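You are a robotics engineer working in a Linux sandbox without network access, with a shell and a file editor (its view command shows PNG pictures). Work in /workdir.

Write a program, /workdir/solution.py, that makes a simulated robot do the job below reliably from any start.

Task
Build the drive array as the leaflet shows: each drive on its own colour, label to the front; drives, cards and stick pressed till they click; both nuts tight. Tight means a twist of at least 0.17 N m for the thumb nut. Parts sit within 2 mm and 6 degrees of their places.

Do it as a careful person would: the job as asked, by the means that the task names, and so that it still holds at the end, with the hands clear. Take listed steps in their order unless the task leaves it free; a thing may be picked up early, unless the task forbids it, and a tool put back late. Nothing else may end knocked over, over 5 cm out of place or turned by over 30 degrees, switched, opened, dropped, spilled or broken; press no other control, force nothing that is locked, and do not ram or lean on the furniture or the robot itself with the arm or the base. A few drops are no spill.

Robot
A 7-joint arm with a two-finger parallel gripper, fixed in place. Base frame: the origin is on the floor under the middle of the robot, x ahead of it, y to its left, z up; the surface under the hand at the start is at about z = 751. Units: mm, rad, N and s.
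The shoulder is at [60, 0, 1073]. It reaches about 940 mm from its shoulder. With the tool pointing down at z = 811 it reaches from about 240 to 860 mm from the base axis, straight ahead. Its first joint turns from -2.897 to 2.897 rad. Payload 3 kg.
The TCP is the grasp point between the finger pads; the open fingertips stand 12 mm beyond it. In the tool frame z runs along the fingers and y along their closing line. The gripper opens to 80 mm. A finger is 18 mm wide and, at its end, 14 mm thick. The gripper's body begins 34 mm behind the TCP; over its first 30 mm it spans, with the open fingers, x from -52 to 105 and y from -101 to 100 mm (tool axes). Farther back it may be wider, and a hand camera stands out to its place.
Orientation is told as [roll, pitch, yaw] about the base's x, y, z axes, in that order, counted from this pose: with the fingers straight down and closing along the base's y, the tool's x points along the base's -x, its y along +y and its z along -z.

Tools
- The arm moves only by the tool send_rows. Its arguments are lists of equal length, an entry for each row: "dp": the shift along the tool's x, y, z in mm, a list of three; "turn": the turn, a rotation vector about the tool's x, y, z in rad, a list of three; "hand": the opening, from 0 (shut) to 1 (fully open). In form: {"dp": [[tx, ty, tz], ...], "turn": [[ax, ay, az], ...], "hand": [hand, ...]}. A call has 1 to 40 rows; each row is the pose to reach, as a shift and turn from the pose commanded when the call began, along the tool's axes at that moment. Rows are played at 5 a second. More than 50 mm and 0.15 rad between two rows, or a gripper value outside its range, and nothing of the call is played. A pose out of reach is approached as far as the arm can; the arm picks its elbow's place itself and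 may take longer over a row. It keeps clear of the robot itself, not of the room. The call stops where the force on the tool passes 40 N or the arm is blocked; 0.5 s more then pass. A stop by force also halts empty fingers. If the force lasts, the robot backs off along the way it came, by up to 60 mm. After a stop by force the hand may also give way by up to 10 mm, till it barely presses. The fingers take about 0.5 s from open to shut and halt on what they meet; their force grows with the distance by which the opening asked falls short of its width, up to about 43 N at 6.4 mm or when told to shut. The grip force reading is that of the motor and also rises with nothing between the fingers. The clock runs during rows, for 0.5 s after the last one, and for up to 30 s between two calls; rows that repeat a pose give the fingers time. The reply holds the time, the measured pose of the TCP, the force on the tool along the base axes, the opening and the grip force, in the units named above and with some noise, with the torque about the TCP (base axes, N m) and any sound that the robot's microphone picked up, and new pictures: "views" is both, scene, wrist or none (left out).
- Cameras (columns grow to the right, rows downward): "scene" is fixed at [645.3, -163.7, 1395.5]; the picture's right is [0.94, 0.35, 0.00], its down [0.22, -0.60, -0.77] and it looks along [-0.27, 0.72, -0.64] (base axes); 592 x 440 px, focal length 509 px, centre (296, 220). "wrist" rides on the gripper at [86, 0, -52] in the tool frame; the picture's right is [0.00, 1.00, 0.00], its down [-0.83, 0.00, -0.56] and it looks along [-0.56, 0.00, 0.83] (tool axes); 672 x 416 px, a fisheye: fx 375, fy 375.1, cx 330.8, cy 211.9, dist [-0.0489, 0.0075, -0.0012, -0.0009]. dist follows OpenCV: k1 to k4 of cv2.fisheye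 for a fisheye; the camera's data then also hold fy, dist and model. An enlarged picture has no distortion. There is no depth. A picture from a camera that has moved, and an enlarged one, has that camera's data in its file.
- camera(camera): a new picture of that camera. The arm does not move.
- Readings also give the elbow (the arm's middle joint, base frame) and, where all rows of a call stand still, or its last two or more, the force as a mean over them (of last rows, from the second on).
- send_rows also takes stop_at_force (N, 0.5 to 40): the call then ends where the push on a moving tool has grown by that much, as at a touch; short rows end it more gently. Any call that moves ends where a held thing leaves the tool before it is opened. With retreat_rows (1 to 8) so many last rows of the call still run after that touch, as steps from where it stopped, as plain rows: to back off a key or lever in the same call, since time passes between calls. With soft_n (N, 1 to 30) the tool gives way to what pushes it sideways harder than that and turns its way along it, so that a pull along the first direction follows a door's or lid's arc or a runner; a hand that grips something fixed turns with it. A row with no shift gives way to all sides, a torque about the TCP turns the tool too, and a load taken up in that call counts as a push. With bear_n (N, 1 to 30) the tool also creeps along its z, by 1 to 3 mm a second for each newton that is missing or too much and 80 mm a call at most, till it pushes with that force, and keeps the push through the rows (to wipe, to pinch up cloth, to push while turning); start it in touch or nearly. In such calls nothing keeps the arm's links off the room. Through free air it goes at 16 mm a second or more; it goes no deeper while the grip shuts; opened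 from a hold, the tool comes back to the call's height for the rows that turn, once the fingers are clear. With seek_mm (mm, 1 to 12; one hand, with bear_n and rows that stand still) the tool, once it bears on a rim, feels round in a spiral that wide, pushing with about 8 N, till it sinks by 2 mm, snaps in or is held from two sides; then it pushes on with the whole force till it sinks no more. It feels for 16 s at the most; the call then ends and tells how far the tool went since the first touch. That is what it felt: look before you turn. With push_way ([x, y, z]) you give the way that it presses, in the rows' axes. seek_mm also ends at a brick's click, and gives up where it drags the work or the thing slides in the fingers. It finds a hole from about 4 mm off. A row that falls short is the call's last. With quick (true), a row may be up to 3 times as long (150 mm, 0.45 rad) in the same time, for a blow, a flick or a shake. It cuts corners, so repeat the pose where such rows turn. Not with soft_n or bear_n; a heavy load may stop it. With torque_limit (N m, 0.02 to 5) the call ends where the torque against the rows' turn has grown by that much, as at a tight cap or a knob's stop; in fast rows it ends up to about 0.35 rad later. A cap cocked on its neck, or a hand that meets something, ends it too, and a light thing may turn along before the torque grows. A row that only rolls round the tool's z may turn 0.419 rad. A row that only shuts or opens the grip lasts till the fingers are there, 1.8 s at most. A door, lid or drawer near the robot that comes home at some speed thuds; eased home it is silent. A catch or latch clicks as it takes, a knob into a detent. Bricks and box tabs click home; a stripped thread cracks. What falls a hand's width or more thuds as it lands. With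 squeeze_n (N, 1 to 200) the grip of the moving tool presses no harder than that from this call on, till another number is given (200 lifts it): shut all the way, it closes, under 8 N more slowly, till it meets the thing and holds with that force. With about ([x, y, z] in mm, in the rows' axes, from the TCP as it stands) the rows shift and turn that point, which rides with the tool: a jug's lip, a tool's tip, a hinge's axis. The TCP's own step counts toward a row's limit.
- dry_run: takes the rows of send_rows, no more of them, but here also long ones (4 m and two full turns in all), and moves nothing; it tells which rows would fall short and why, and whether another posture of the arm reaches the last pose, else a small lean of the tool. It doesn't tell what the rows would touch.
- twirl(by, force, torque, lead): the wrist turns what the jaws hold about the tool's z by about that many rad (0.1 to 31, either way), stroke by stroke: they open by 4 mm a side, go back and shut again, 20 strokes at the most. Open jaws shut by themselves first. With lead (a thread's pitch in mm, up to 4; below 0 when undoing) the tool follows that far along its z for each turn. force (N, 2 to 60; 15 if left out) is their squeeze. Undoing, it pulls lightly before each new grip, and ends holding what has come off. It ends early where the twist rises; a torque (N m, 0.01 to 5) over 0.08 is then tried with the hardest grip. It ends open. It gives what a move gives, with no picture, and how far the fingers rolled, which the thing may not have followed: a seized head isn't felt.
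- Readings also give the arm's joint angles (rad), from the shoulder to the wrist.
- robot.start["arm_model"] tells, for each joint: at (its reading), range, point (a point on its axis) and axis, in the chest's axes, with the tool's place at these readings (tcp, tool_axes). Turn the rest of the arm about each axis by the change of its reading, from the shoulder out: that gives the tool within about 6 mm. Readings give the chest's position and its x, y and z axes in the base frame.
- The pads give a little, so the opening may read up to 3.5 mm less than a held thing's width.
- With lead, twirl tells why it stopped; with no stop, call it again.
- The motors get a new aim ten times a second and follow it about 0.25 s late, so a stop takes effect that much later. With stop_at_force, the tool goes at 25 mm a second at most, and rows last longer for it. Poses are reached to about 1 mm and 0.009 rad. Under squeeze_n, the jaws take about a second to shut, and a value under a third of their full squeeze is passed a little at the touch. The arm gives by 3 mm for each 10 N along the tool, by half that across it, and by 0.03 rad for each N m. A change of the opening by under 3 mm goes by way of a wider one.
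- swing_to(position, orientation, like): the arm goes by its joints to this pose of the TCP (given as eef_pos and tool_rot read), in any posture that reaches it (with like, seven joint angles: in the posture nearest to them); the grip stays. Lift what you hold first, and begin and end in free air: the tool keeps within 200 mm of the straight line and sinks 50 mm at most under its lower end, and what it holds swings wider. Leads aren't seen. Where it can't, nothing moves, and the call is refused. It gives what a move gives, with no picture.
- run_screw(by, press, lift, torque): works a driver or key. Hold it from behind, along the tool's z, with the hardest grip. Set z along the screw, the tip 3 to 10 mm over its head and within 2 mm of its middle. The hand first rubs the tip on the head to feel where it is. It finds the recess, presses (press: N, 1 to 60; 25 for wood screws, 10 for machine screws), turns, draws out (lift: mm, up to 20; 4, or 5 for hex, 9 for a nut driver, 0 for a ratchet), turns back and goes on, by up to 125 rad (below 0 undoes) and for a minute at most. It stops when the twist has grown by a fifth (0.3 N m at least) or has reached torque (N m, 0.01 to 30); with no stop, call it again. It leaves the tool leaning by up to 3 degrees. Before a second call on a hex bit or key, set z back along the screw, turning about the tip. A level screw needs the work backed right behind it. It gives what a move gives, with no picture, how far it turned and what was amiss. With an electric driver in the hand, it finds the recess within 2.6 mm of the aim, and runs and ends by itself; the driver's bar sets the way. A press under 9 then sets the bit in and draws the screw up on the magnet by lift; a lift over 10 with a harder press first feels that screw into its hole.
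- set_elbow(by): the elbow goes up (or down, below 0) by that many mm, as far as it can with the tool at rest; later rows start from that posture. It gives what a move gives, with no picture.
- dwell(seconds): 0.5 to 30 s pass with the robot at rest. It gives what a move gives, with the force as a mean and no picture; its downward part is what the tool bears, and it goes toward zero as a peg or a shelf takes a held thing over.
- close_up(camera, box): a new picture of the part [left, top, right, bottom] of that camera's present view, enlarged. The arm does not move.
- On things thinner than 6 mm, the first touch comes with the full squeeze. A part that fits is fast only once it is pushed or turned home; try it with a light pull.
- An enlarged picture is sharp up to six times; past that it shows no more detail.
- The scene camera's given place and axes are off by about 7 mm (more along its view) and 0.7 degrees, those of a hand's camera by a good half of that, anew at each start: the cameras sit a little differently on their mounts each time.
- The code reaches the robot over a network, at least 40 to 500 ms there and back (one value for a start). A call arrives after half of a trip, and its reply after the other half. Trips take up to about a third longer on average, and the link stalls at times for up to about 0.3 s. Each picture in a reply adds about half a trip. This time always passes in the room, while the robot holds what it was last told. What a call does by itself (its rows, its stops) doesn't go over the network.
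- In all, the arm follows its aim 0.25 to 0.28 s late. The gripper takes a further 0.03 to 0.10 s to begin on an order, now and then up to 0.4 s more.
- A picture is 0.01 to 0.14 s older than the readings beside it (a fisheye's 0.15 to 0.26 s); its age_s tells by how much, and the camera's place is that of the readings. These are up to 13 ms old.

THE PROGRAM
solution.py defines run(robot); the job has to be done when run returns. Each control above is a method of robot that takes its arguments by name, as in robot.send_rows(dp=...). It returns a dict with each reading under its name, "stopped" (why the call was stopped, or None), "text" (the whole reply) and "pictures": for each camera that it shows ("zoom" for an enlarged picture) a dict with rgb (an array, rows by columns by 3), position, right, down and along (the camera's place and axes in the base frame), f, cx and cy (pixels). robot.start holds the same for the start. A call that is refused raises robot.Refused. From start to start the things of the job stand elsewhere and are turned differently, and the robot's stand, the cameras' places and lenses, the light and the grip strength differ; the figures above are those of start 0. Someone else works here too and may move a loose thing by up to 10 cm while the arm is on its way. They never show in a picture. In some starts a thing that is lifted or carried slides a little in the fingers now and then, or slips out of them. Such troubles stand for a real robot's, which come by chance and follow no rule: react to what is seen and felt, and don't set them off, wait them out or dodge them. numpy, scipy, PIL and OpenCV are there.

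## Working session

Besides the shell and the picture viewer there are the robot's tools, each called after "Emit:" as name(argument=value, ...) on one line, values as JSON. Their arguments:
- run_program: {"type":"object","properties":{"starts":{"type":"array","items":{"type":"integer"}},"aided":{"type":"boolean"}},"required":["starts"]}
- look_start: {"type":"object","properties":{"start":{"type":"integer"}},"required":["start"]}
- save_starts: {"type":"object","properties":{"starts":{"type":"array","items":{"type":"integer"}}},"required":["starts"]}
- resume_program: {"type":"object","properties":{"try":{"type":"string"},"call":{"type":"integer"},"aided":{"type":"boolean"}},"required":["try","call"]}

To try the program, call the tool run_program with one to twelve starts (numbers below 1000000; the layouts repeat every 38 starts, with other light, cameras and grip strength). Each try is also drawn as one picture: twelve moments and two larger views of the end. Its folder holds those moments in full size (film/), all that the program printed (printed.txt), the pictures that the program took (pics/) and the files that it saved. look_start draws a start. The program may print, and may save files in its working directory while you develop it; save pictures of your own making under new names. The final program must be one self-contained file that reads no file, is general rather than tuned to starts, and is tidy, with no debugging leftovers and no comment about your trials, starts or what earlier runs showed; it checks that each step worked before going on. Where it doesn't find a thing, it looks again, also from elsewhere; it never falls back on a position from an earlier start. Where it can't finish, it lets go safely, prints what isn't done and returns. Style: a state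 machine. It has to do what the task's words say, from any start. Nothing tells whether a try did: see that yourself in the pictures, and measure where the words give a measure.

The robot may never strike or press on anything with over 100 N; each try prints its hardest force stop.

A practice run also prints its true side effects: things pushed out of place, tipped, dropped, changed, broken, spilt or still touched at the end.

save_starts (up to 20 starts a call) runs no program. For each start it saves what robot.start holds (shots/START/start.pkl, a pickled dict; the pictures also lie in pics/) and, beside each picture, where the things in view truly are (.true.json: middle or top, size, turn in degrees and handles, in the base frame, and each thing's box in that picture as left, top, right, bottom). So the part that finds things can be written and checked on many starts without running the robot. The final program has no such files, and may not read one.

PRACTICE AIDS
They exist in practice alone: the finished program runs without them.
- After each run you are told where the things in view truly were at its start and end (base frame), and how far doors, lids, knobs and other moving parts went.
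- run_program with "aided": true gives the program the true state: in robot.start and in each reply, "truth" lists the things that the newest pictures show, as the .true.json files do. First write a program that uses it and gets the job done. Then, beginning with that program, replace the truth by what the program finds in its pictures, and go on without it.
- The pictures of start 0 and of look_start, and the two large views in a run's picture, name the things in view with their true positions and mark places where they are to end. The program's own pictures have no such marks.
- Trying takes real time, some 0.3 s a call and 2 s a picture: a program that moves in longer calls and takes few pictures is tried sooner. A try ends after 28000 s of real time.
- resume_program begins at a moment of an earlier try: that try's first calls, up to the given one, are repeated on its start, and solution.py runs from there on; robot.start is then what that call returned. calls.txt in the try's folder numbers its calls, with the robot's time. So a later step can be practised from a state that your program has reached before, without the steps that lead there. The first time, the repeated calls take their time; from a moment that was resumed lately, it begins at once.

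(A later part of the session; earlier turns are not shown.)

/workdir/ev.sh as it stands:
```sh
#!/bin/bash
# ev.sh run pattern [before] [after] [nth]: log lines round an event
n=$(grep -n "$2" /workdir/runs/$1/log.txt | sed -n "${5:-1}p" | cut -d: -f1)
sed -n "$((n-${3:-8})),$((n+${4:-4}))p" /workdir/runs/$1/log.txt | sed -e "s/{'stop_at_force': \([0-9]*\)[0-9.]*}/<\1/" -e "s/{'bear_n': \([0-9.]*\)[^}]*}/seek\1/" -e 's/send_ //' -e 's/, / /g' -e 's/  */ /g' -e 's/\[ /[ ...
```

```bash
cd /workdir; for s in 44 49 52; do echo "== $s"; ./ev.sh 033_start$s "chassis is not where" 9 1 1 | cut -c1-120; done; ./ev.sh 033_start44 "not at its seat" 22 1 1 | cut -c1-150
```

```text
== 44
#786 align (1957s)
 fit 137 chassis q0.37 [18 15] d [0. 0.2 0.] r[0. -0. -0.] s0.16
 fit 138 chassis q0.53 [13 4] d [-3.4 2.3 0.] r[-0. 0. -0.4] s0.43
 fit 139 chassis q0.39 [15] d [0. 0. 0.] r[-0. 0. 0.] s0.25
 fit 140 chassis q0.44 [4] d [-2.9 1.9 0.] r[0. -0. -0.5] s0.78
 fit 141 chassis q0.35 [19] d [-0.1 0.1 0.] r[0. 0. -0.] s0.25
 fit 142 chassis q0.36 [9] d [-2.2 1.2 0.] r[0. -0. -0.5] s0.78
 fit 143 chassis q0.73 [19] d [0. 0.1 0.] r[0. -0. -0.] s0.22
 fit 144 chassis q0.34 [12] d [1. 6. 0.] r[0. -0. 0.] s0.76
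TROUBLE second thumb nut: the chassis is not where it was
#795 carry (1966s)
== 49
#798 align (1973s)
 fit 141 chassis q0.45 [21 21] d [0.1 -0.3 0.] r[-0. 0. -0.] s0.21
 fit 142 chassis q0.59 [10 7] d [0.3 1.7 -0.] r[0. 0. -0.2] s0.40
 fit 143 chassis q0.58 [21] d [0. -0.2 -0.] r[0. -0. 0.] s0.25
 fit 144 chassis q0.59 [8] d [-1.4 1.6 0.] r[0. -0. -0.5] s0.75
 fit 145 chassis q0.42 [21] d [-0. -0.1 0.] r[0. 0. -0.] s0.24
 fit 146 chassis q0.60 [10] d [-1.6 1.7 0.] r[0. 0. -0.8] s0.76
 fit 147 chassis q0.78 [22] d [-0. -0.2 0.] r[-0. -0. -0.] s0.21
 fit 148 chassis q0.58 [10] d [-0.1 3.4 0.] r[0. -0. -1.4] s0.74
TROUBLE second thumb nut: the chassis is not where it was
#807 carry (1985s)
== 52
 fit 117 chassis q0.49 [1 20] d [0. -0.1 0.] r[0. -0. -0.] s0.25
 fit 118 chassis q0.69 [10] d [-2.4 1.9 0.] r[0. 0. -0.4] s0.82
 fit 119 chassis q0.53 [20] d [0. -0.1 0.] r[-0. -0. -0.] s0.25
 fit 120 chassis q0.69 [10] d [-2.4 1.9 0.] r[0. 0. -0.4] s0.82
 HELD #768 align top plate [-0.1 -0.5 0.2 21. 0.2]
 fit 121 chassis q0.41 [27] d [0.1 0.1 0.] r[0. 0. -0.] s0.24
 fit 122 chassis q0.63 [20] d [-4.3 2.9 0.] r[-0. -0. 0.5] s0.58
 fit 123 chassis q0.60 [31] d [-0.1 -0. 0.] r[-0. -0. 0.] s0.29
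 fit 124 chassis q0.65 [21] d [0.1 4.7 0.] r[0. 0. -1.5] s0.66
TROUBLE top plate: the chassis is not where it was
#770 carry (1923s)
 fit 143 chassis q0.73 [19] d [0. 0.1 0.] r[0. -0. -0.] s0.22
 fit 144 chassis q0.34 [12] d [1. 6. 0.] r[0. -0. 0.] s0.76
TROUBLE second thumb nut: the chassis is not where it was
#795 carry (1966s)
#796 examine (1967s)
 fit 145 held nut q0.79 [58 50] d [-0.2 0.1 -0.3] r[-1.8 -0.1 0.] nom q0.78 [-0.1 -0.1 -0.4] SURE s0.26
#799 align (1973s)
 fit 146 chassis q0.59 [18 17] d [-0. 0.1 -0.] r[0. -0. -0.] s0.29
 fit 147 chassis q0.73 [18 15] d [-1. 0.4 0.] r[-0. 0. 0.4] s0.19
 fit 148 chassis q0.66 [20] d [-0.1 0.1 -0.] r[-0. -0. -0.] s0.28
 fit 149 chassis q0.85 [13] d [-2.9 0. 0.] r[0. 0. 0.6] s0.35
#804 insert (1979s)
 #805 2 <5 F [-0.3 0.5 -0.1] o 23.0 rel [0.6 0.1 25.7] r[-0. -0. -0.1] 
 #806 2 <5 F [0.3 0.6 -1.0] o 23.0 rel [-0.7 -0.1 20.8] r[-0.1 -0. -0.1] 
 #807 2 <5 F [-0.2 -0.8 -0.7] o 23.0 rel [1. 0.2 16.6] r[-0. -0. -0.1] 
 #808 10 <6 F [-0.2 -0.2 0.6] o 23.0 rel [0.5 -0.5 13.1] r[-0. -0. -0.1] STOP
 #809 3 seek6.0 F [-1.03 -0.01 4.09] o 23.0 rel [-1.4 0.6 4.2] r[-0.4 -0.1 0.] went: [-1.3 -2.0 -9.0] | stopped in row 3: it sank and bears again or i
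#809 release (1989s)
 HELD #810 release thumb nut [-1.8 1.9 -3.3 25. -17.4]
 TRUTH #811 release thumb nut [508. 44. 832.] 53.0 27
#811 check (1994s)
 fit 150 seated nut q0.16 [58 62] d [0.1 0.2 12.7] r[0.9 0.4 -0.] 6 10 14 13 16 s0.31
TROUBLE second thumb nut: it is not at its seat
#815 search (1997s)
```

```bash
cd /workdir && ls && wc -l src/*.py && cat src/60_sight.py
```

```text
ba.py
build.sh
chk.py
core.py
dev.py
dev.sh
devlib.py
devtail.py
ed.py
ev.sh
geo.py
held.py
lg.sh
lib0.py
lint.py
mont.py
moved.py
pics
plot.py
probe1.py
runs
seg.sh
shots
showfit.py
sn.py
solution.py
src
start0
t1.py
t10.py
t11.py
t12.py
t13.py
t14.py
t15.py
t16.py
t17.py
t18.py
t19.py
t2.py
t20.py
t21.py
t22.py
t23.py
t24.py
t25.py
t26.py
t27.py
t28.py
t29.py
t3.py
t30.py
t31.py
t4.py
t5.py
t6.py
t7.py
t8.py
t9.py
tail.py
tail_survey.py
tmp
    90 src/10_head.py
   243 src/20_models.py
   235 src/30_vision.py
   155 src/35_finder.py
   221 src/40_arm.py
   150 src/50_room.py
   359 src/55_parts.py
   431 src/60_sight.py
   471 src/70_job.py
  2355 total

# ----------------------------------------------------------------------------- what is where

def levelled(pose, z):
    return flat(*pose[:2, 3], z, yaw_of(pose))


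def padded(model, pose, margin):
    corners = apply(pose, model.corners)
    return corners + margin * unit(corners - corners.mean(0))


def gap_between(model, A, B):
    """How far the corners of a model move, at most, from one pose to the other."""
    return np.linalg.norm(apply(A, model.corners) - apply(B, model.corners), axis=1).max()


# The face that tells how a part is turned: its normal, and points on it.
FACES = {
    'card': (np.array([1.0, 0, 0]), np.array([(0.9, y, z) for y in range(-12, 13, 3) for z in range(27, 43, 3)])),
    'drive': (np.array([0, -1.0, 0]),
              np.array([(x, -4.7, z) for x in (-24, -21, -18, -5, 0, 5, 18, 21, 24) for z in range(80, 93, 3)])),
}


def face_vote(kind, shades, seen):
    """From 1 if the points show a card's plain red side or a drive's label, to -1 for heat sink or hub."""
    if kind == 'card':
        return np.clip((np.median(shades[seen, 0]) - 0.42) / 0.3, -1, 1)
    hub = np.abs(FACES[kind][1][:, 0]) < 10
    if min(seen[hub].mean(), seen[~hub].mean()) < 0.4:
        return 0.0
    return np.clip((0.38 - np.median(shades[seen & hub, 2]) + np.median(shades[seen & ~hub, 2])) / 0.3, -1, 1)


# pose: of a part in the tool's axes; sure: whether both cameras show it so; slid: whether it is clearly not as it was
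Held = namedtuple('Held', 'pose sure slid')


class Scene:
    """Where the mat, the chassis and the parts are, and the looks that tell it.

    pictures: the last wide ones; sights, marks: the pictures and the fits that calibrate the scene camera.
    """
    SCENE_DOUBT = [6, 6, 6, 10, 10, 10] + [0.02] * 6

    def __init__(self, arm):
        self.arm, self.eyes, self.parts = arm, Eyes(arm), leaflet_parts()
        self.room = self.chassis = None
        self.pictures, self.sights, self.marks, self.surveys = [], [], [], 0

    def others(self, part=None):
        """(model, pose) of the chassis and of all parts in sight but this one."""
        return [(MODELS['chassis'], self.chassis)] + [(p.model, p.pose) for p in self.parts
                                                      if p is not part and p.pose is not None]

    def obstacles(self, part=None):
        return self.others(part) + [p.holder for p in self.parts if p.holder]

    def free_seats(self, part):
        taken = [p.seat for p in self.parts if p.done and p.kind == part.kind]
        return [self.chassis @ seat @ twin for seat in part.seats
                if all(distance(seat, T) > 5 for T in taken) for twin in part.twins]

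    def planner(self, part, grips=None):
        return Planner(self.room, self.obstacles(part), part, grips)

    def free_height(self, part, tool, opening, least):
        """How far above that pose the hand has room all round, and at least that far."""
        relief = Relief(self.room.mat, self.obstacles(part))
        heights = least + np.arange(0, 160, 5.0)
        tools = np.array([raised(tool, h) for h in heights])
        gaps = np.minimum(relief.finger_gap(tools, opening), relief.gaps(tools, BODY_SKIN).min(-1))
        return heights[np.argmax(np.r_[gaps[:-1] > 6, True])]

    def cost_of_order(self, first, second):
        """What the two parts of a step cost the planner if they are set in in this order."""
        seats = self.free_seats(first)
        plan = self.planner(first).plan(first.pose, seats)
        seat = min(seats, key=lambda T: gap_between(first.model, T, plan.end))
        obstacles = [(model, seat if pose is first.pose else pose) for model, pose in self.obstacles(second)]
        seats = [T for T in self.free_seats(second) if distance(T, seat) > 5]
        return min(plan.cost, 99) + min(Planner(self.room, obstacles, second).plan(second.pose, seats).cost, 50)

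    # ------------------------------------------------------------------------- getting about

    def rise(self, outline=HAND_CORNERS):
        """Straight up, till the hand and its load are above everything."""
        top = self.room.aloft(self.arm.aim, outline)
        if distance(self.arm.aim, top) > 4 and not self.arm.feel(top, 8, 15):
            raise Trouble(f'the hand was stopped as it rose ({self.arm.stopped})', 'recover')

    def travel(self, goal, outline=HAND_CORNERS):
        """Straight up, across above everything, and straight down; a drifted elbow is righted high up."""
        arm, room = self.arm, self.room
        self.rise(outline)
        if abs(arm.joints[2]) > 0.4 and arm.feel(raised(arm.aim, 80), 8, 15):
            arm.swing(arm.aim)
        over = room.aloft(goal, outline)
        if not (all(arm.swing(stop) for stop in room.route(arm.aim, over, outline))
                and (distance(over, goal) < 0.5 or arm.feel(goal, 5, 15))):
            raise Trouble(f'the arm was stopped on its way ({arm.stopped})', 'recover')

    def look_from(self, target, distances, cost):
        """Goes to the viewpoint for which cost(tools, joints, lines of sight) is least."""
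        tools, joints = self.room.viewpoints(target, distances)
        if not len(tools):
            tools, joints = self.room.viewpoints(target, range(200, 600, 40), 10)
        if not len(tools):
            raise Trouble('the hand camera cannot be brought over it', 'search')
        now = self.arm.chain.solve(self.arm.aim).joints
        effort = 0.08 * np.abs(joints - now).max(1) + 0.15 * np.abs(joints[:, 3]) + (tools[:, 2, 3] - TABLE) / 1000
        self.travel(tools[np.argmin(cost(tools, joints, tools[:, :3, :3] @ CAMERA_AXES[2]) + effort)])

    def wide_picture(self):
        picture = self.eyes.picture('wrist')
        balance(picture, apply(self.room.mat, lattice(range(-380, 381, 20), range(-170, 171, 20), 0)))
        self.eyes.casts['wrist'] = picture.cast
        return picture

    def close_picture(self, part, pose, margin=8, camera='wrist'):
        return self.eyes.picture(camera, padded(part.model, pose, margin))

    def side_look(self, part, merit, next_tool, margin=15):
        """A close picture of a part, from where merit(camera) is high and the next tool pose is near."""
        following = self.arm.chain.solve(next_tool).joints
        self.look_from(apply(part.pose, UP * 0.7 * part.model.height), (190, 230, 270, 310), lambda tools, joints, _: (
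            0.15 * np.abs(joints - following).max(1) - [merit(self.eyes.lens('wrist', T)) for T in tools]))
        return self.close_picture(part, part.pose, margin)

    def look_at(self, part, next_tool):
        """A close picture whose edges fix the part's place on the table well in every direction."""
        model, others, floor = part.model, self.others(part), self.floor(part.pose)

        def merit(lens):
            edges = Edges(lens, model, part.pose, 0, others, floor)
            J = slopes(edges, part.pose, free_basis(model, part.pose[:3, :3])[:2], model.middle)
            return 0.7 * np.log(np.linalg.eigvalsh(J.T * edges.weight @ J)[0] + 0.3)

        return self.side_look(part, merit, next_tool)

    # ------------------------------------------------------------------------- chassis, mat and cameras

    def orient(self, pictures):
        """Finds the chassis and the mat roughly, in a picture of each camera."""
        views = [Overview([p], flat(450, 0, TABLE), (900, 1500), 5) for p in pictures.values()]
        score, self.chassis = max((view.find(chassis_template())[0] for view in views), key=lambda found: found[0])
        for camera, picture in pictures.items():
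            balance(picture, apply(self.chassis, ring(rounded(310, 190, 0), 10)[0]))
            self.eyes.casts[camera] = picture.cast
        view = Overview(list(pictures.values()), flat(*self.chassis[:3, 3]), (1300, 1300), 10)
        mat = view.find(mat_template())[0][1]
        self.room = Room(self.arm.chain, mat @ flat(yaw=np.pi * (mat[:2, 1] @ mat[:2, 3] > 0)))
        return score > 0.11

    def seek_chassis(self, picture, pose, size):
        """Fits the chassis in a picture, within a patch of that size round the pose."""
        model = MODELS['chassis']
        if size:
            pose = Overview([picture], pose, (size, size), 3).find(chassis_template())[0][1]
        return fit([picture], model, pose, free_basis(model), [14, 14, 8, 10], [4, 4, 4, 4, 2, 2], UP * 20)

    def calibrate_hand_camera(self):
        """Looks at the chassis from all round, to learn its place and how the camera sits."""
        pictures, fits = [], []
        for k, roll in enumerate(np.linspace(1.6, -3.1, 8)):
            self.look_from(apply(self.chassis, UP * 20), (230, 270, 310, 350), lambda tools, joints, sights: (
                np.abs(joints[:, 5] - roll) + 2 * np.abs(np.arccos(-tools[:, 2, 2]) - 0.6 * (k % 2))))
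            pictures.append(self.eyes.picture('wrist', apply(self.chassis, rounded(260, 140, 20))))
            fits.append(self.seek_chassis(pictures[-1], self.chassis, 0 if k else 420))
            if fits[-1].quality < 0.4:
                return False
            self.chassis = levelled(fits[-1].pose, TABLE)
        for _ in range(3):
            self.eyes.mounts['wrist'], self.chassis, misfit = calibrate(
                [(p, MODELS['chassis']) for p in pictures], levelled(self.chassis, self.chassis[2, 3]), fits,
                [4, 4, 4, 10, 10, 10, 20, 20, 20, 20, 0.15, 0.15])
            if misfit < 0.22:
                break
            fits = [self.seek_chassis(picture, self.chassis, 0) for picture in pictures]
        return misfit < 0.35

    def calibrate_scene_camera(self):
        """Learns how the scene camera sits: roughly from the chassis, then from all that has been found."""
        model = MODELS['chassis']
        self.eyes.mounts['scene'] = np.zeros(6)
        pictures = [self.eyes.picture('scene', padded(model, self.chassis, 10))]
        found = self.seek_chassis(pictures[0], self.chassis, 360)
        if found.quality < 0.4:
            return False
        self.eyes.mounts['scene'] = calibrate([(pictures[0], model)], self.chassis, [found], self.SCENE_DOUBT)[0]
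        self.marks = [fit(pictures, Group([(model, self.chassis)]), np.eye(4), free_basis(model)[:2], [], [1, 1])]
        for kinds in (('drive',), ('card', 'filter', 'stick', 'memory')):
            members = [(p.model, p.pose) for p in self.parts if p.kind in kinds and p.pose is not None]
            if members:
                group = Group(members)
                pictures.append(self.eyes.picture('scene', padded(group, np.eye(4), 10)))
                self.marks.append(fit(pictures[-1:], group, np.eye(4), free_basis(group)[:2], [7, 7], [3, 3],
                                      floor=self.room.table + 18))
        self.sights = [(picture, Group(self.others())) for picture in pictures]
        self.eyes.mounts['scene'] = calibrate(self.sights, np.eye(4), self.marks, self.SCENE_DOUBT)[0]
        return True

    def refine_scene_camera(self, part, held, pictures):
        """Learns more of the scene camera from a part aloft, if the hand camera shows that it has not slid."""
        near, far = pictures
        kept = fit([near], part.model, near.carrier @ held, free_basis(part.model), [], [0.3] * 6)
        if kept.quality > 0.8 and evidence(kept) > 4:
            group = Group([(part.model, kept.pose)])
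            found = fit([far], group, np.eye(4), np.c_[far.axes[:2], np.zeros((2, 3))], [4, 4], [3, 3])
            if found.quality > 0.7 and evidence(found) > 8 and found.spread.max() < 0.3:
                self.sights.append((far, group))
                self.marks.append(found)
                self.eyes.mounts['scene'] = calibrate(self.sights, np.eye(4), self.marks, self.SCENE_DOUBT)[0]

    def refit_chassis(self, pictures, about, load=(), reach=3):
        """Corrects the chassis' place, most exactly about a point on it; tells whether it was seen."""
        model, others = MODELS['chassis'], self.others()[1:] + list(load)
        still, moved = (fit(pictures, model, self.chassis, free_basis(model)[:3], limits, doubt, about, others)
                        for limits, doubt in (([], [0.3, 0.3, 0.15]), ([reach, reach, reach / 1.5], [1, 1, 0.5])))
        found = moved if evidence(moved) > max(evidence(still) + 4, 6) else still
        if found.quality > 0.6:
            self.move_chassis(found.pose)
        return found.quality > 0.6

    def check_chassis(self, about, load):
        """Refits the chassis from where the hand is, with the scene camera too if the hand camera shows little."""
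        corners = apply(self.chassis, rounded(250, 132, 20))
        near = self.eyes.picture('wrist', corners)
        plenty = len(Edges(near, MODELS['chassis'], self.chassis, 0, self.others()[1:] + load).points) > 60
        if plenty and self.refit_chassis([near], about, load):
            return True
        far = self.eyes.picture('scene', corners)
        return self.refit_chassis([near, far], about, load) or self.refit_chassis([far], about, load)

    def move_chassis(self, pose):
        self.chassis = pose
        for part in self.parts:
            if part.done:
                part.pose = pose @ part.seat

    def measure_mat(self):
        room, model = self.room, MODELS['mat']
        rough = Overview(self.pictures, room.mat, (940, 520), 4).find(mat_template())[0][1]
        rough = levelled(rough @ flat(yaw=np.pi * (rough[:3, 0] @ room.mat[:3, 0] < 0)), self.chassis[2, 3])
        self.room = Room(room.chain, fit(self.pictures, model, rough, free_basis(model)[:3], [5, 5, 3], [3, 3, 3]).pose)

    def measure_leaflet(self):
        model = MODELS['leaflet']
        found = fit(self.pictures + [self.eyes.picture('scene')], model, self.room.mat @ flat(-60, -260),
                    free_basis(model)[:3], [60, 30, 30], [30, 20, 20], np.zeros(3))
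        if found.quality > 0.35:
            self.room.leaflet = found.pose

    def find_chassis(self, pictures):
        """Finds the chassis anew, wherever it has been moved to; tells whether it was seen."""
        if self.refit_chassis(pictures, np.zeros(3), reach=8):
            return True
        before = self.chassis
        self.move_chassis(Overview(pictures, before, (520, 520), 3).find(chassis_template())[0][1])
        if self.refit_chassis(pictures, np.zeros(3), reach=6):
            return True
        self.move_chassis(before)
        return False

    # ------------------------------------------------------------------------- the parts

    def sweep(self):
        """Takes wide pictures all over the mat, each time from other places."""
        mat, side = self.room.mat, (-1) ** self.surveys
        self.pictures = []
        for x, y in ((-300, 0), (-160, 90), (-100, -90), (50, 90), (150, -90), (290, 90), (330, -90)):
            self.look_from(apply(mat, (x + 25 * (self.surveys % 3), side * y, 0)), (320, 360), lambda tools, _, sights: (
                np.arccos(np.clip(-sights[:, 2], -1, 1)) + 0.5 * np.abs(tools[:, :3, 1] @ mat[:3, 1])))
            self.pictures.append(self.wide_picture())
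        self.surveys += 1

    def take_stock(self):
        """Brings the places of all loose parts up to date with the wide pictures."""
        for part in self.parts:
            if not part.done and part.pose is not None and self.fit_loose(part, self.pictures, part.pose, 2).quality < 0.45:
                part.lose()
        self.detect([p for p in self.parts if p.pose is None], self.pictures, self.room.mat, MAT + 120)

    def in_holder(self, pose):
        return upright(pose) and pose[2, 3] > self.room.table + 3

    def floor(self, pose):
        """How much of a part's foot is out of sight: little on the table, more in a holder."""
        return 11 if self.in_holder(pose) else 1 if upright(pose) else -1

    def fit_loose(self, part, pictures, pose, reach):
        """Fits a part that rests on the table or in its holder, or else leans in some way."""
        model, others, floor = part.model, self.others(part), self.floor(pose)
        basis, lean = free_basis(model, pose[:3, :3]), 1.5 if floor > 1 else 0.4
        limits = [reach, reach, min(reach, 3)] if part.turns or not upright(pose) else [reach, reach]
        found = fit(pictures, model, pose, basis, limits, [2, 2, 2, 0.3, lean, lean], others=others, floor=floor)
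        top = UP * model.height if upright(pose) else model.middle
        overhang = apply(inverse(self.room.mat), found.pose[:3, 3])[0] - TABLE_END
        if upright(pose) and overhang > 2:
            turn = found.pose[:3, :3].T @ self.room.mat[:3, 1] * overhang / model.height
            leaning = found.pose @ frame(top, rot(turn)) @ frame(-top)
            return fit(pictures, model, leaning, basis, [2, 2], [1, 1, 1, 0.3, 0.7, 0.7], top, others, floor)
        if 0.25 < found.quality < 0.7:
            tipped = fit(pictures, model, found.pose, basis[[4, 5, 3, 0, 1, 2]], [5, 5, 2], [2, 2, 1, 1, 1, 1],
                         top, others, floor)
            if tipped.quality > found.quality + 0.15:
                return tipped
        return found

    def detect(self, parts, pictures, place, size):
        """Looks for the parts in a patch of the table, the most distinct ones first."""
        view = Overview(pictures, place, size, 1.6)
        points = apply(place, view.grid)
        x, y, _ = np.moveaxis(apply(inverse(self.room.mat), points), -1, 0)
        on_table = (np.abs(x) < MAT[0] / 2 + 25) & (np.abs(y) < MAT[1] / 2 + 60)
        for part in sorted(parts, key=lambda p: p.colours[0] in ('white', 'black', 'steel')):
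            allowed, best = on_table.copy(), 0.06
            for model, pose in self.others(part):
                for solid in model.solids[:2]:
                    level = points + UP * (apply(pose, solid.middle)[2] - place[2, 3])
                    allowed &= solid.gap(apply(inverse(pose), level)) > 5
            for rest in part.likely_rests():
                period = 2 * np.pi if part.kind == 'comb' or not upright(rest) else np.pi if part.turns else 1e-3
                for score, spot in view.find(part_template(part.model, part.colours, rest, period), 4, allowed=allowed):
                    found = self.fit_loose(part, pictures, spot @ rest, 3)
                    if found.quality > 0.45 and score * found.quality ** 2 > best:
                        best, part.pose = score * found.quality ** 2, found.pose
            if part.pose is not None:
                part.facing = 0.0
                self.settle_facing(part, pictures)
                if self.in_holder(part.pose):
                    part.holder = part.holder_at(part.pose)

    def study(self, part):
        """Looks at a part from three sides, to tell how it lies and which way round."""
        pictures, middle = [], apply(part.pose, part.model.middle)

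        def merit(lens):
            way = unit(lens.eye - middle)
            apart = min([np.linalg.norm(way - unit(p.eye - middle)) for p in pictures] + [1.0])
            return 2 * apart - way[2] + 2 * lens.shows(apply(part.pose, part.model.corners), self.others(part)).mean()

        while len(pictures) < 3:
            pictures.append(self.side_look(part, merit, self.arm.aim, 40))
        before = part.pose
        part.lose()
        self.detect([part], pictures, flat(*middle[:2], self.room.table), (200, 200))
        fits = [self.fit_loose(part, pictures, pose @ turned_over(part.model, turn), 2)
                for pose in (before, part.pose) if pose is not None
                for turn in np.pi * np.eye(1 if part.kind in FACES or self.in_holder(pose) else 4, 3, -1)]
        best = max(fits, key=lambda f: evidence(f) + 4 * upright(f.pose))
        if best.quality < 0.45:
            part.lose()
            raise Trouble('it is not where it was', 'search')
        part.pose, part.strayed, part.facing = best.pose, False, 0.0
        self.settle_facing(part, pictures)

    def settle_facing(self, part, pictures):
        """Adds up what tells how a card or drive is turned, and turns its pose round if need be."""
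        if part.kind not in FACES:
            return
        (normal, points), others = FACES[part.kind], self.others(part)
        for (sign, pose), picture in itertools.product(((1, part.pose), (-1, part.pose @ flat(yaw=np.pi))), pictures):
            world = apply(pose, points)
            seen = picture.shows(world, others)
            slant = unit(picture.eye - world.mean(0)) @ pose[:3, :3] @ normal
            if slant > 0.2 and seen.mean() > 0.4:
                shades = shade(sample(picture.rgb, picture.project(world))) - picture.cast
                part.facing += sign * min(slant / 0.35, 1) * face_vote(part.kind, shades, seen)
        if part.facing < 0:
            part.pose, part.facing = part.pose @ flat(yaw=np.pi), -part.facing

    def look_at_face(self, part, slant):
        (normal, points), others = FACES[part.kind], self.others(part)
        probes = np.vstack([apply(part.pose @ flat(yaw=yaw), points[::4]) for yaw in (0, np.pi)])

        def merit(lens):
            return 2 * lens.shows(probes, others).mean() - 3 * abs(abs(lens.axes[2] @ part.pose[:3, :3] @ normal) - slant)

        self.settle_facing(part, [self.side_look(part, merit, self.arm.aim)])

    def showing_pose(self, part, held, tool, outline):
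        """The tool pose, raised, turned and shifted so that the scene camera sees the held part from its side."""
        room, pivot = self.room, apply(tool @ held, part.model.middle)
        spots = [pivot] + [p for p in pivot + circle(240, 0)[::2]
                           if (np.abs(apply(inverse(room.mat), p)[:2]) < MAT / 2 - 60).all()]
        best, best_score = room.aloft(tool, outline), -np.inf
        for spot, angle in itertools.product(spots, np.radians(range(-90, 91, 15))):
            turned = room.aloft(flat(*spot, angle) @ flat(*-pivot) @ tool, outline)
            effort = 0.06 * abs(angle) + 0.04 * bool(angle) + 0.15 * (spot is not pivot)
            posture, gap = room.margin(turned, outline)
            if posture.slack > 0 and gap > (20 if effort else 0) and 0.75 - effort > best_score:
                lens, pose = self.eyes.lens('scene', turned), turned @ held
                points = apply(pose, part.model.seen_edges(apply(inverse(pose), lens.eye))[0])
                slant = abs(unit(lens.eye - turned[:3, 3]) @ turned[:3, 1])
                score = lens.shows(points).mean() * (0.25 + min(slant, 0.5)) - effort
                if score > best_score:
                    best, best_score = turned, score
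        return best

    def held_pictures(self, part, held):
        corners = np.vstack([padded(part.model, raised(self.arm.pose @ held, -slide), 8) for slide in (0, 20)])
        return [self.eyes.picture(camera, corners) for camera in ('wrist', 'scene')]

    def fit_held(self, part, held, pictures, pivots):
        """How the part is Held; it is sought where it was, and where it may have slid or pivoted to."""
        model, tool, pad = part.model, pictures[0].carrier, apply(inverse(held), PAD)
        across, none = held[1, :3], np.zeros(3)
        down = unit(np.cross(across, np.cross(across, (tool @ held)[2, :3])))
        along, turn = np.cross(across, down), 1 / np.linalg.norm(model.corners - pad, axis=1).max()
        basis = np.array([np.r_[down, none], np.r_[along, none], np.r_[none, across * turn],
                          np.r_[across, none], np.r_[none, along * turn], np.r_[none, down * turn]])
        starts = [(slide, 0, pivot / turn) for slide in range(0, 29, 7) for pivot in pivots]
        starts += [(0, shift, 0) for shift in (8, -8, 16, -16) if any(pivots)]
        fits = [fit(pictures, model, twisted(tool @ held, basis[:3], np.array(start), pad), basis,
                    [4, 4, 4] if any(start) else [1.5, 1.5, 1.5], [1, 1, 1, 0.4, 0.3, 0.3], pad, self.others(part))
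                for start in starts]
        best = max(fits, key=lambda f: f.quality)
        slid = best.quality > max(fits[0].quality + 0.15, 0.55) and gap_between(model, best.pose, tool @ held) > 2.5
        found = best if slid else fits[0]
        views = sum(len(e.points) > 12 for e in found.edges)
        return Held(inverse(tool) @ found.pose, found.quality > 0.6 and views == 2, slid)

    def fit_seated(self, part, seat, heights):
        """Fits of a part over its seat, one near each of the heights."""
        corners = np.vstack([padded(part.model, raised(seat, h), 8) for h in heights])
        pictures = [self.eyes.picture(camera, corners) for camera in ('wrist', 'scene')]
        basis = free_basis(part.model)[[3, 0, 1, 2, 4, 5]]
        return [fit(pictures, part.model, raised(seat, h), basis, [1.5], [1, 0.5, 0.5, 0.5, 0.7, 0.7],
                    others=self.others(part), floor=min(part.entry, 12) * (part.kind != 'nut')) for h in heights]
```

```bash
cd /workdir && cat src/70_job.py | head -420
```

```text
# ----------------------------------------------------------------------------- the job

# How a part was felt to sit: not yet home; down at its seat; clicked, pressed or screwed home.
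LOOSELY, DOWN, FIRMLY = range(3)


class Job:
    """The state machine: each state is a method that returns the next one's name.

    part: the one in work; held: its pose in the tool's axes; goal: where it is taken to;
    target: the tool's pose when it is there; proud: how far above its seat it was left; sits: how it was felt to.
    """
    PATIENCE, TORQUE = 7, 0.25

    def __init__(self, robot):
        self.arm = Arm(robot)
        self.scene = Scene(self.arm)
        self.state, self.setbacks = 'orient', 0
        self.part = self.plan = self.held = self.origin = self.goal = self.target = None
        self.proud, self.tare, self.sits, self.stalled = 0.0, 0.0, LOOSELY, False

    def step(self):
        try:
            self.state = getattr(self, self.state)()
        except Trouble as trouble:
            why, self.state = trouble.args
            print(f'{self.part.name if self.part else "chassis"}: {why}')
            self.setbacks += 1
            if self.setbacks > self.PATIENCE:
                self.state = 'give_up'

    # ------------------------------------------------------------------------- taking stock

    def orient(self):
        arm, scene = self.arm, self.scene
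        if self.setbacks:
            arm.swing(flat(yaw=-0.1 * self.setbacks) @ arm.home @ flat(yaw=0.7 * (-1) ** self.setbacks))
        if not (scene.orient({camera: scene.eyes.picture(camera) for camera in ('wrist', 'scene')})
                and scene.calibrate_hand_camera()):
            scene.room = None
            raise Trouble('it was not found', 'orient')
        return 'survey'

    def survey(self):
        scene = self.scene
        scene.sweep()
        scene.measure_mat()
        scene.take_stock()
        if any(part.pose is None for part in scene.parts) and scene.surveys < 3:
            return 'survey'
        scene.travel(self.arm.home)
        if not scene.calibrate_scene_camera():
            raise Trouble('the scene camera does not show it', 'orient')
        scene.measure_leaflet()
        self.setbacks = 0
        return 'choose'

    def search(self):
        scene = self.scene
        self.clear_hand()
        scene.sweep()
        scene.find_chassis(scene.pictures)
        scene.take_stock()
        return 'choose'

    def choose(self):
        waiting = [part for part in self.scene.parts if not part.done]
        if not waiting:
            return 'finish'
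        due = [part for part in waiting if part.step == waiting[0].step and part.pose is not None]
        if len(due) == 2:
            cost = self.scene.cost_of_order(*due)
            if cost > 2 and self.scene.cost_of_order(*due[::-1]) < cost - 0.1:
                due.reverse()
        self.part = (due or waiting)[0]
        if not due:
            raise Trouble('it was not found', 'search')
        return 'check' if self.over_seat(self.part.pose) else 'locate'

    def over_seat(self, pose):
        """Whether the part, at that pose, is in or on the seat that it was last taken to."""
        part = self.part
        if part.seat is None:
            return False
        self.goal, self.proud, self.sits = self.scene.chassis @ part.seat, part.entry, LOOSELY
        return distance(pose, raised(self.goal, np.clip(pose[2, 3] - self.goal[2, 3], 0, part.entry + 10))) < 10

    # ------------------------------------------------------------------------- taking a part

    def make_plan(self):
        """Plans the part's way; returns the tool's pose for taking it, or the present one if there is none."""
        self.scene.room.allow_for(self.part.model, self.part.pose)
        self.plan = self.scene.planner(self.part).plan(self.part.pose, self.scene.free_seats(self.part))
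        return self.plan.start @ self.plan.grip.hold if np.isfinite(self.plan.cost) else self.arm.aim

    def clearing(self, tool):
        """How far the hand has to rise from that pose to be above the part."""
        return apply(self.part.pose, self.part.model.corners)[:, 2].max() - apply(tool, HAND_CORNERS)[:, 2].min()

    def locate(self):
        part, scene = self.part, self.scene
        self.clear_hand()
        if part.strayed:
            scene.study(part)
        pictures = [scene.look_at(part, self.make_plan())]
        found = scene.fit_loose(part, pictures, part.pose, 5)
        if found.quality < 0.75:
            found = max(found, scene.fit_loose(part, pictures, part.pose, 14), key=lambda f: f.quality)
        if found.quality < 0.45:
            raise Trouble('it is not where it was', 'search')
        part.pose = found.pose
        scene.settle_facing(part, pictures)
        for slant in (0.35, 0.5, 0.65):
            if part.kind in FACES and part.facing < 0.7:
                scene.look_at_face(part, slant)

        tool = self.make_plan()
        if np.isinf(self.plan.cost):
            part.lose()
            raise Trouble('the hand has no room for it', 'search')
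        if scene.room.margin(tool)[1] < 10:
            self.arm.set_grip(self.plan.openings[0])
        scene.travel(raised(tool, scene.free_height(part, tool, self.arm.grip, self.clearing(tool) + 25)))
        pictures.append(scene.close_picture(part, part.pose))
        found = scene.fit_loose(part, pictures, part.pose, 2)
        if scene.fit_loose(part, pictures[1:], found.pose, 1).quality < 0.4:
            raise Trouble('it is not where it was', 'search')
        self.plan = self.plan._replace(start=found.pose @ inverse(part.pose) @ self.plan.start)
        part.pose = found.pose
        return 'pick'

    def grasp_pose(self):
        """The planned grip with the fingers closing level, so that they do not lever the part."""
        start, hold = self.plan.start, self.plan.grip.hold
        plumb = upright(start) and not self.scene.in_holder(start) and lean_of(start) < 0.07
        R = ((levelled(start, 0) if plumb else start) @ hold)[:3, :3]
        R = rot(np.cross(R[:, 1], unit(R[:, 1] * [1, 1, 0]))) @ R
        return frame(apply(start @ hold, PAD) - R @ PAD, R)

    def draw_round(self):
        """Shuts the fingers lightly on a part that stands aslant between them, and draws it off the wall as it turns."""
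        part, arm, start, tool = self.part, self.arm, self.plan.start, self.arm.aim
        for share in np.linspace(0, 1, 7):
            pose = between(part.pose, start, share)
            slant = angle_between(pose, start)
            arm.grip = min(arm.grip, self.plan.grip.width / np.cos(slant) + 20 * np.tan(slant))
            arm.rows([shifted(tool, self.scene.room.off_wall(part.model, pose))] * 3, squeeze_n=5)
        arm.grip = 0.0
        arm.rest(5)
        arm.rest(5, squeeze_n=200)

    def pick(self):
        part, arm, grip, tool = self.part, self.arm, self.plan.grip, self.grasp_pose()
        arm.set_grip(self.plan.openings[0])
        self.tare, above = arm.weigh(), self.clearing(tool)
        if not arm.lower(tool, PAD, (above + 14, above + 6, 8, 0)):
            if arm.pose[2, 3] - tool[2, 3] > 2.5 or apply(arm.pose, TIPS)[:, 2].min() > self.scene.room.table + 3:
                raise Trouble('the fingers met something beside it', 'locate')
        error = inverse(arm.pose) @ tool
        if part.kind == 'comb' and upright(part.pose) and angle_between(self.plan.start, part.pose) > 0.1:
            self.draw_round()
        else:
            arm.set_grip(0)
        if not max(grip.width - 4.5, arm.SHUT) < arm.opening < grip.width + 1.5:
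            arm.set_grip(self.plan.openings[0])
            raise Trouble('the fingers did not close on it', 'locate')
        self.held = frame(error[:3, 3] * [1, 0, 1], rot(rotvec(error[:3, :3]) * [0, 1, 0])) @ inverse(grip.hold)
        self.origin, self.stalled, arm.holding, part.pose = self.plan.start, False, True, None
        return 'lift'

    def lift(self):
        """Lifts the part a little; sets it back if it is stuck, or if it has slid and can be taken afresh."""
        part, arm, taken_at = self.part, self.arm, self.arm.aim
        if not arm.feel(raised(taken_at, 22), 5) or arm.weigh() - self.tare > part.weight + 1:
            arm.feel(taken_at, 5, 2)
            self.let_go(self.origin, self.plan.openings[0])
            raise Trouble('it did not come free of its holder', 'locate')
        seen = self.scene.fit_held(part, self.held, self.scene.held_pictures(part, self.held), [0])
        slide = (arm.pose @ self.held - arm.pose @ seen.pose)[2, 3]
        if seen.slid and slide > (13 if self.scene.in_holder(self.origin) else 5) and self.setbacks < 3:
            arm.feel(taken_at, 3, 1)
            if abs((arm.pose @ seen.pose - self.origin)[2, 3]) < 3:
                self.let_go(self.origin, self.plan.openings[0])
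                raise Trouble('it slid in the fingers', 'locate')
        return 'carry'

    def outline(self):
        """Corners of the hand and its load, which may have slid a little."""
        load = apply(self.held, self.part.model.corners)
        return np.vstack([hand_corners(self.arm.opening), load, load - 10 * self.held[:3, 2]])

    def carry(self):
        scene, outline = self.scene, self.outline()
        scene.travel(scene.showing_pose(self.part, self.held, self.plan.end @ inverse(self.held), outline), outline)
        return 'examine'

    def follow_chassis(self):
        before = self.scene.chassis
        self.scene.find_chassis([self.scene.eyes.picture('scene', padded(MODELS['chassis'], before, 100))])
        if self.plan.seated:
            self.plan = self.plan._replace(end=self.scene.chassis @ inverse(before) @ self.plan.end)

    def plan_onward(self, seats):
        return self.scene.planner(self.part, [self.plan.grip._replace(hold=inverse(self.held))]).onward(seats)

    def examine(self):
        """Measures how the part lies in the fingers, and plans anew if it has slid."""
        part, scene = self.part, self.scene
        pictures, pivots = scene.held_pictures(part, self.held), [0, 0.14, -0.14]
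        if self.stalled:
            self.follow_chassis()
            pivots += [0.28, -0.28]
        elif part.kind not in SWAYING:
            scene.refine_scene_camera(part, self.held, pictures)
        seen = scene.fit_held(part, self.held, pictures, pivots)
        if seen.slid or (seen.sure and (self.stalled or part.kind in SWAYING)):
            self.held = seen.pose
            plan = self.plan_onward(scene.free_seats(part) if self.plan.seated else [])
            if np.isfinite(plan.cost):
                self.plan = plan
        self.goal = self.plan.end
        if not self.plan.seated:
            return 'park'
        seat = min(scene.free_seats(part), key=lambda T: gap_between(part.model, T, self.goal))
        part.seat, self.proud = inverse(scene.chassis) @ seat, self.goal[2, 3] - seat[2, 3]
        return 'align'

    def let_go(self, pose, opening):
        """Opens the fingers, leaving the part at that pose, and draws them up from it."""
        arm = self.arm
        arm.set_grip(opening)
        self.held, self.part.pose = None, pose
        way = self.scene.free_height(self.part, arm.aim, arm.grip, self.clearing(arm.aim) + 8)
        if not arm.feel(raised(arm.aim, way), 5, 8):
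            raise Trouble('the fingers caught on something', 'recover')

    def clear_hand(self):
        self.scene.rise()
        self.arm.grip = 80.0

    def set_down(self, goal):
        arm, scene, tool = self.arm, self.scene, goal @ inverse(self.held)
        scene.travel(raised(tool, scene.free_height(self.part, tool, arm.opening, 30)), self.outline())
        if arm.lower(tool, self.held[:3, 3], (14, 6), 3):
            arm.feel(raised(arm.aim, -14), 3, 1)
        self.let_go(goal, self.plan.openings[1])

    def park(self):
        """Stands the part on the mat, to take it with another grip."""
        self.part.parked += 1
        self.set_down(self.goal)
        if self.part.parked > 5:
            raise Trouble('no grip takes it to its seat', 'locate')
        return 'locate'

    # ------------------------------------------------------------------------- setting a part in

    def align(self):
        part, scene, arm = self.part, self.scene, self.arm
        tool, outline = scene.chassis @ part.seat @ inverse(self.held), self.outline()
        scene.travel(raised(tool, scene.free_height(part, tool, arm.opening, part.entry + 22)), outline)
        if not scene.check_chassis(part.seat[:3, 3], [(part.model, arm.pose @ self.held)]):
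            scene.travel(arm.home, outline)
            self.follow_chassis()
            raise Trouble('the chassis is not where it was', 'carry')
        self.goal = scene.chassis @ part.seat
        self.target = self.goal @ inverse(self.held)
        return 'insert'

    def height_left(self):
        """How far the foot of the held part, or else the fingertips, have still to go down."""
        point = TIP if self.held is None else self.held[:3, 3]
        return apply(self.arm.pose - self.target, point)[2]

    def sink(self, level, force, step=1):
        """Feels down to that height over the seat; tells whether it got there."""
        self.arm.feel(raised(self.arm.aim, level - self.height_left()), force, step)
        return self.height_left() < level + 1.5

    def slide_in(self, bottom, force):
        """Feels the part down to that height over its seat, seeking its way where it catches."""
        arm = self.arm
        while self.height_left() > bottom + 1.5 and not arm.clicked:
            left = self.height_left()
            push = 3 if self.part.kind == 'comb' and left > self.part.entry - 20 else force
            if 14 < left < self.part.entry - 14:
                arm.rest(3)
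                arm.aim = shifted(arm.aim, np.round(0.12 * arm.force * [1, 1, 0]))
                free = self.sink(max(left - 20, 10, bottom), push, 3)
            else:
                free = self.sink(max(left - 20, bottom), push)
            left = self.height_left()
            if not free and left > bottom + 1.5:
                arm.seek(min(push, 10), 4)
                if self.height_left() > left - 1.5:
                    return False
        return True

    def find_grooves(self):
        """Taps a drive down lightly, here and to either side, till its foot is between the combs' teeth."""
        arm, over = self.arm, self.arm.aim
        for offset in (0, 4, -4, 8, -8):
            arm.rows([shifted(over, offset * self.goal[:3, 1])] * 2)
            if self.sink(self.part.entry - 10, 4):
                arm.feel(raised(over, -23), 8, 2)
                return True
            arm.feel(raised(arm.aim, (over - arm.aim)[2, 3]), 4)
        return False

    def push_home(self, force):
        """Sets the part in and presses it down; tells whether it was felt or heard to be home."""
        part, arm = self.part, self.arm
        if not self.slide_in(min(part.entry - 4, 9) if part.click else 0, force):
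            return False
        if not arm.clicked:
            self.sink(-7, 16 if part.click else force)
        if part.click and not arm.clicked and self.height_left() > -2:
            self.sink(-12, 30)
        return -2.5 < self.height_left() < (2.5 if arm.clicked else 1.7)

    def safe_force(self):
        """The push that neither turns the part in the fingers nor jams it on the posts."""
        lever = np.linalg.norm(apply(inverse(self.held), PAD)[:2])
        return float(np.clip(300 / (lever + 12), 5, 6 if self.part.kind in ON_POSTS else 16))

    def insert(self):
        part, arm = self.part, self.arm
        arm.clicked, self.sits, bottom = False, LOOSELY, THREAD if part.kind == 'nut' else self.proud
        arm.lower(self.target, self.held[:3, 3], part.entry + np.array([14, 8, 3]))
        if self.height_left() > part.entry + 6 or (part.kind == 'drive' and not self.find_grooves()):
            entered = False
        elif bottom > 1:
            entered = self.slide_in(bottom + (part.kind == 'nut'), self.safe_force())
        else:
            entered = self.push_home(self.safe_force())
            self.sits = FIRMLY if entered and arm.clicked else DOWN if entered and not part.click else LOOSELY
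        guided = self.height_left() < part.entry - 3
        if not (entered or arm.clicked) and (arm.feel(raised(arm.aim, 12), 4, 2) or not guided):
            self.stalled = True
            raise Trouble('it does not go in', 'carry')
        return 'release'

    def release(self):
        self.proud = max(self.height_left(), 0.0)
        self.let_go(self.goal, self.plan.openings[1])
        return 'check'

    def check(self):
        """Looks whether the part is down in its seat."""
        part = self.part
        self.clear_hand()
        fits = self.scene.fit_seated(part, self.goal, np.arange(0, self.proud + 10, 3))
        best = max(fits, key=lambda f: f.quality)
        self.proud = best.pose[2, 3] - self.goal[2, 3]
        if self.sits == FIRMLY:
            home = self.proud < 2 or best.quality < max(fits[0].quality + 0.25, 0.6)
        elif self.sits == DOWN:
            home = self.proud < 1.5 or best.quality < 0.6
        else:
            home = self.proud < 1.5 and best.quality > 0.6 and not part.click and part.kind != 'nut'
        if home:
            part.done, part.pose, self.setbacks = True, self.goal, 0
            return 'choose'
        if best.quality < 0.35:
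            part.lose()
            raise Trouble('it is not at its seat', 'search')
        part.pose = best.pose
        if self.sits == FIRMLY:
            raise Trouble('it is not down in its seat', 'tighten' if part.kind == 'nut' else 'locate')
        return 'tighten' if part.kind == 'nut' else 'press'

    def press(self):
        """Presses the part home with the tips of the shut fingers."""
        part, scene, arm = self.part, self.scene, self.arm
        planner = scene.planner(part, presses_of(part.kind)) if presses_of(part.kind) else None
        costs = planner.costs + planner.choose([self.goal], {0: 0}).cost if planner else np.array([np.inf])
        if np.isinf(costs.min()) or self.proud > 14:
            raise Trouble('it is not down in its seat', 'locate')
        self.target = self.goal @ planner.holds[costs.argmin()]
        arm.set_grip(0)
        scene.travel(raised(self.target, scene.free_height(part, self.target, 0, self.proud + 20)))
        arm.clicked = False
        arm.lower(self.target, TIP, self.proud + np.array([12, 6]))
        if not self.push_home(10):
            raise Trouble('it cannot be pressed home', 'locate')
        self.proud, self.sits = 0.0, FIRMLY
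        return 'check'

    def screw_down(self, seat, proud):
        """Twirls the nut that stands so far above its seat till it is tight; tells whether it is."""
        arm, scene = self.arm, self.scene
        tools = np.array([frame(seat[:3, 3] + UP * (19 + proud), turn[:3, :3] @ TOOL_DOWN) for turn in self.part.twins])
        tool = tools[np.abs(arm.chain.solve(tools).joints[:, 5] + 1.8).argmin()]
        scene.travel(raised(tool, 45))
        arm.set_grip(34)
        heights = (24, 16, 6, 0)
        for _ in range(5):
            if not arm.lower(tool, PAD, heights):
                break
            stop = arm.twirl(4 * np.pi, self.TORQUE)
            if stop:
                arm.set_grip(36)
                return 'twist' in stop
            turn = flat(*seat[:2, 3], arm.pose[2, 3], yaw_of(arm.pose @ frame(R=TOOL_DOWN)))
            tool, heights = turn @ frame(R=TOOL_DOWN), (5, 0)
        return False

    def tighten(self):
        self.sits = FIRMLY if self.screw_down(self.goal, self.proud) else LOOSELY
        if self.sits == LOOSELY:
            raise Trouble('it has not come tight', 'check')
        return 'check'

    # ------------------------------------------------------------------------- mishaps and the end

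    def trace(self):
        """Where to look for a part that the fingers no longer hold: at its seat, where it stood, or all over."""
        part, pose, self.held = self.part, self.arm.pose @ self.held, None
        if self.over_seat(pose):
```

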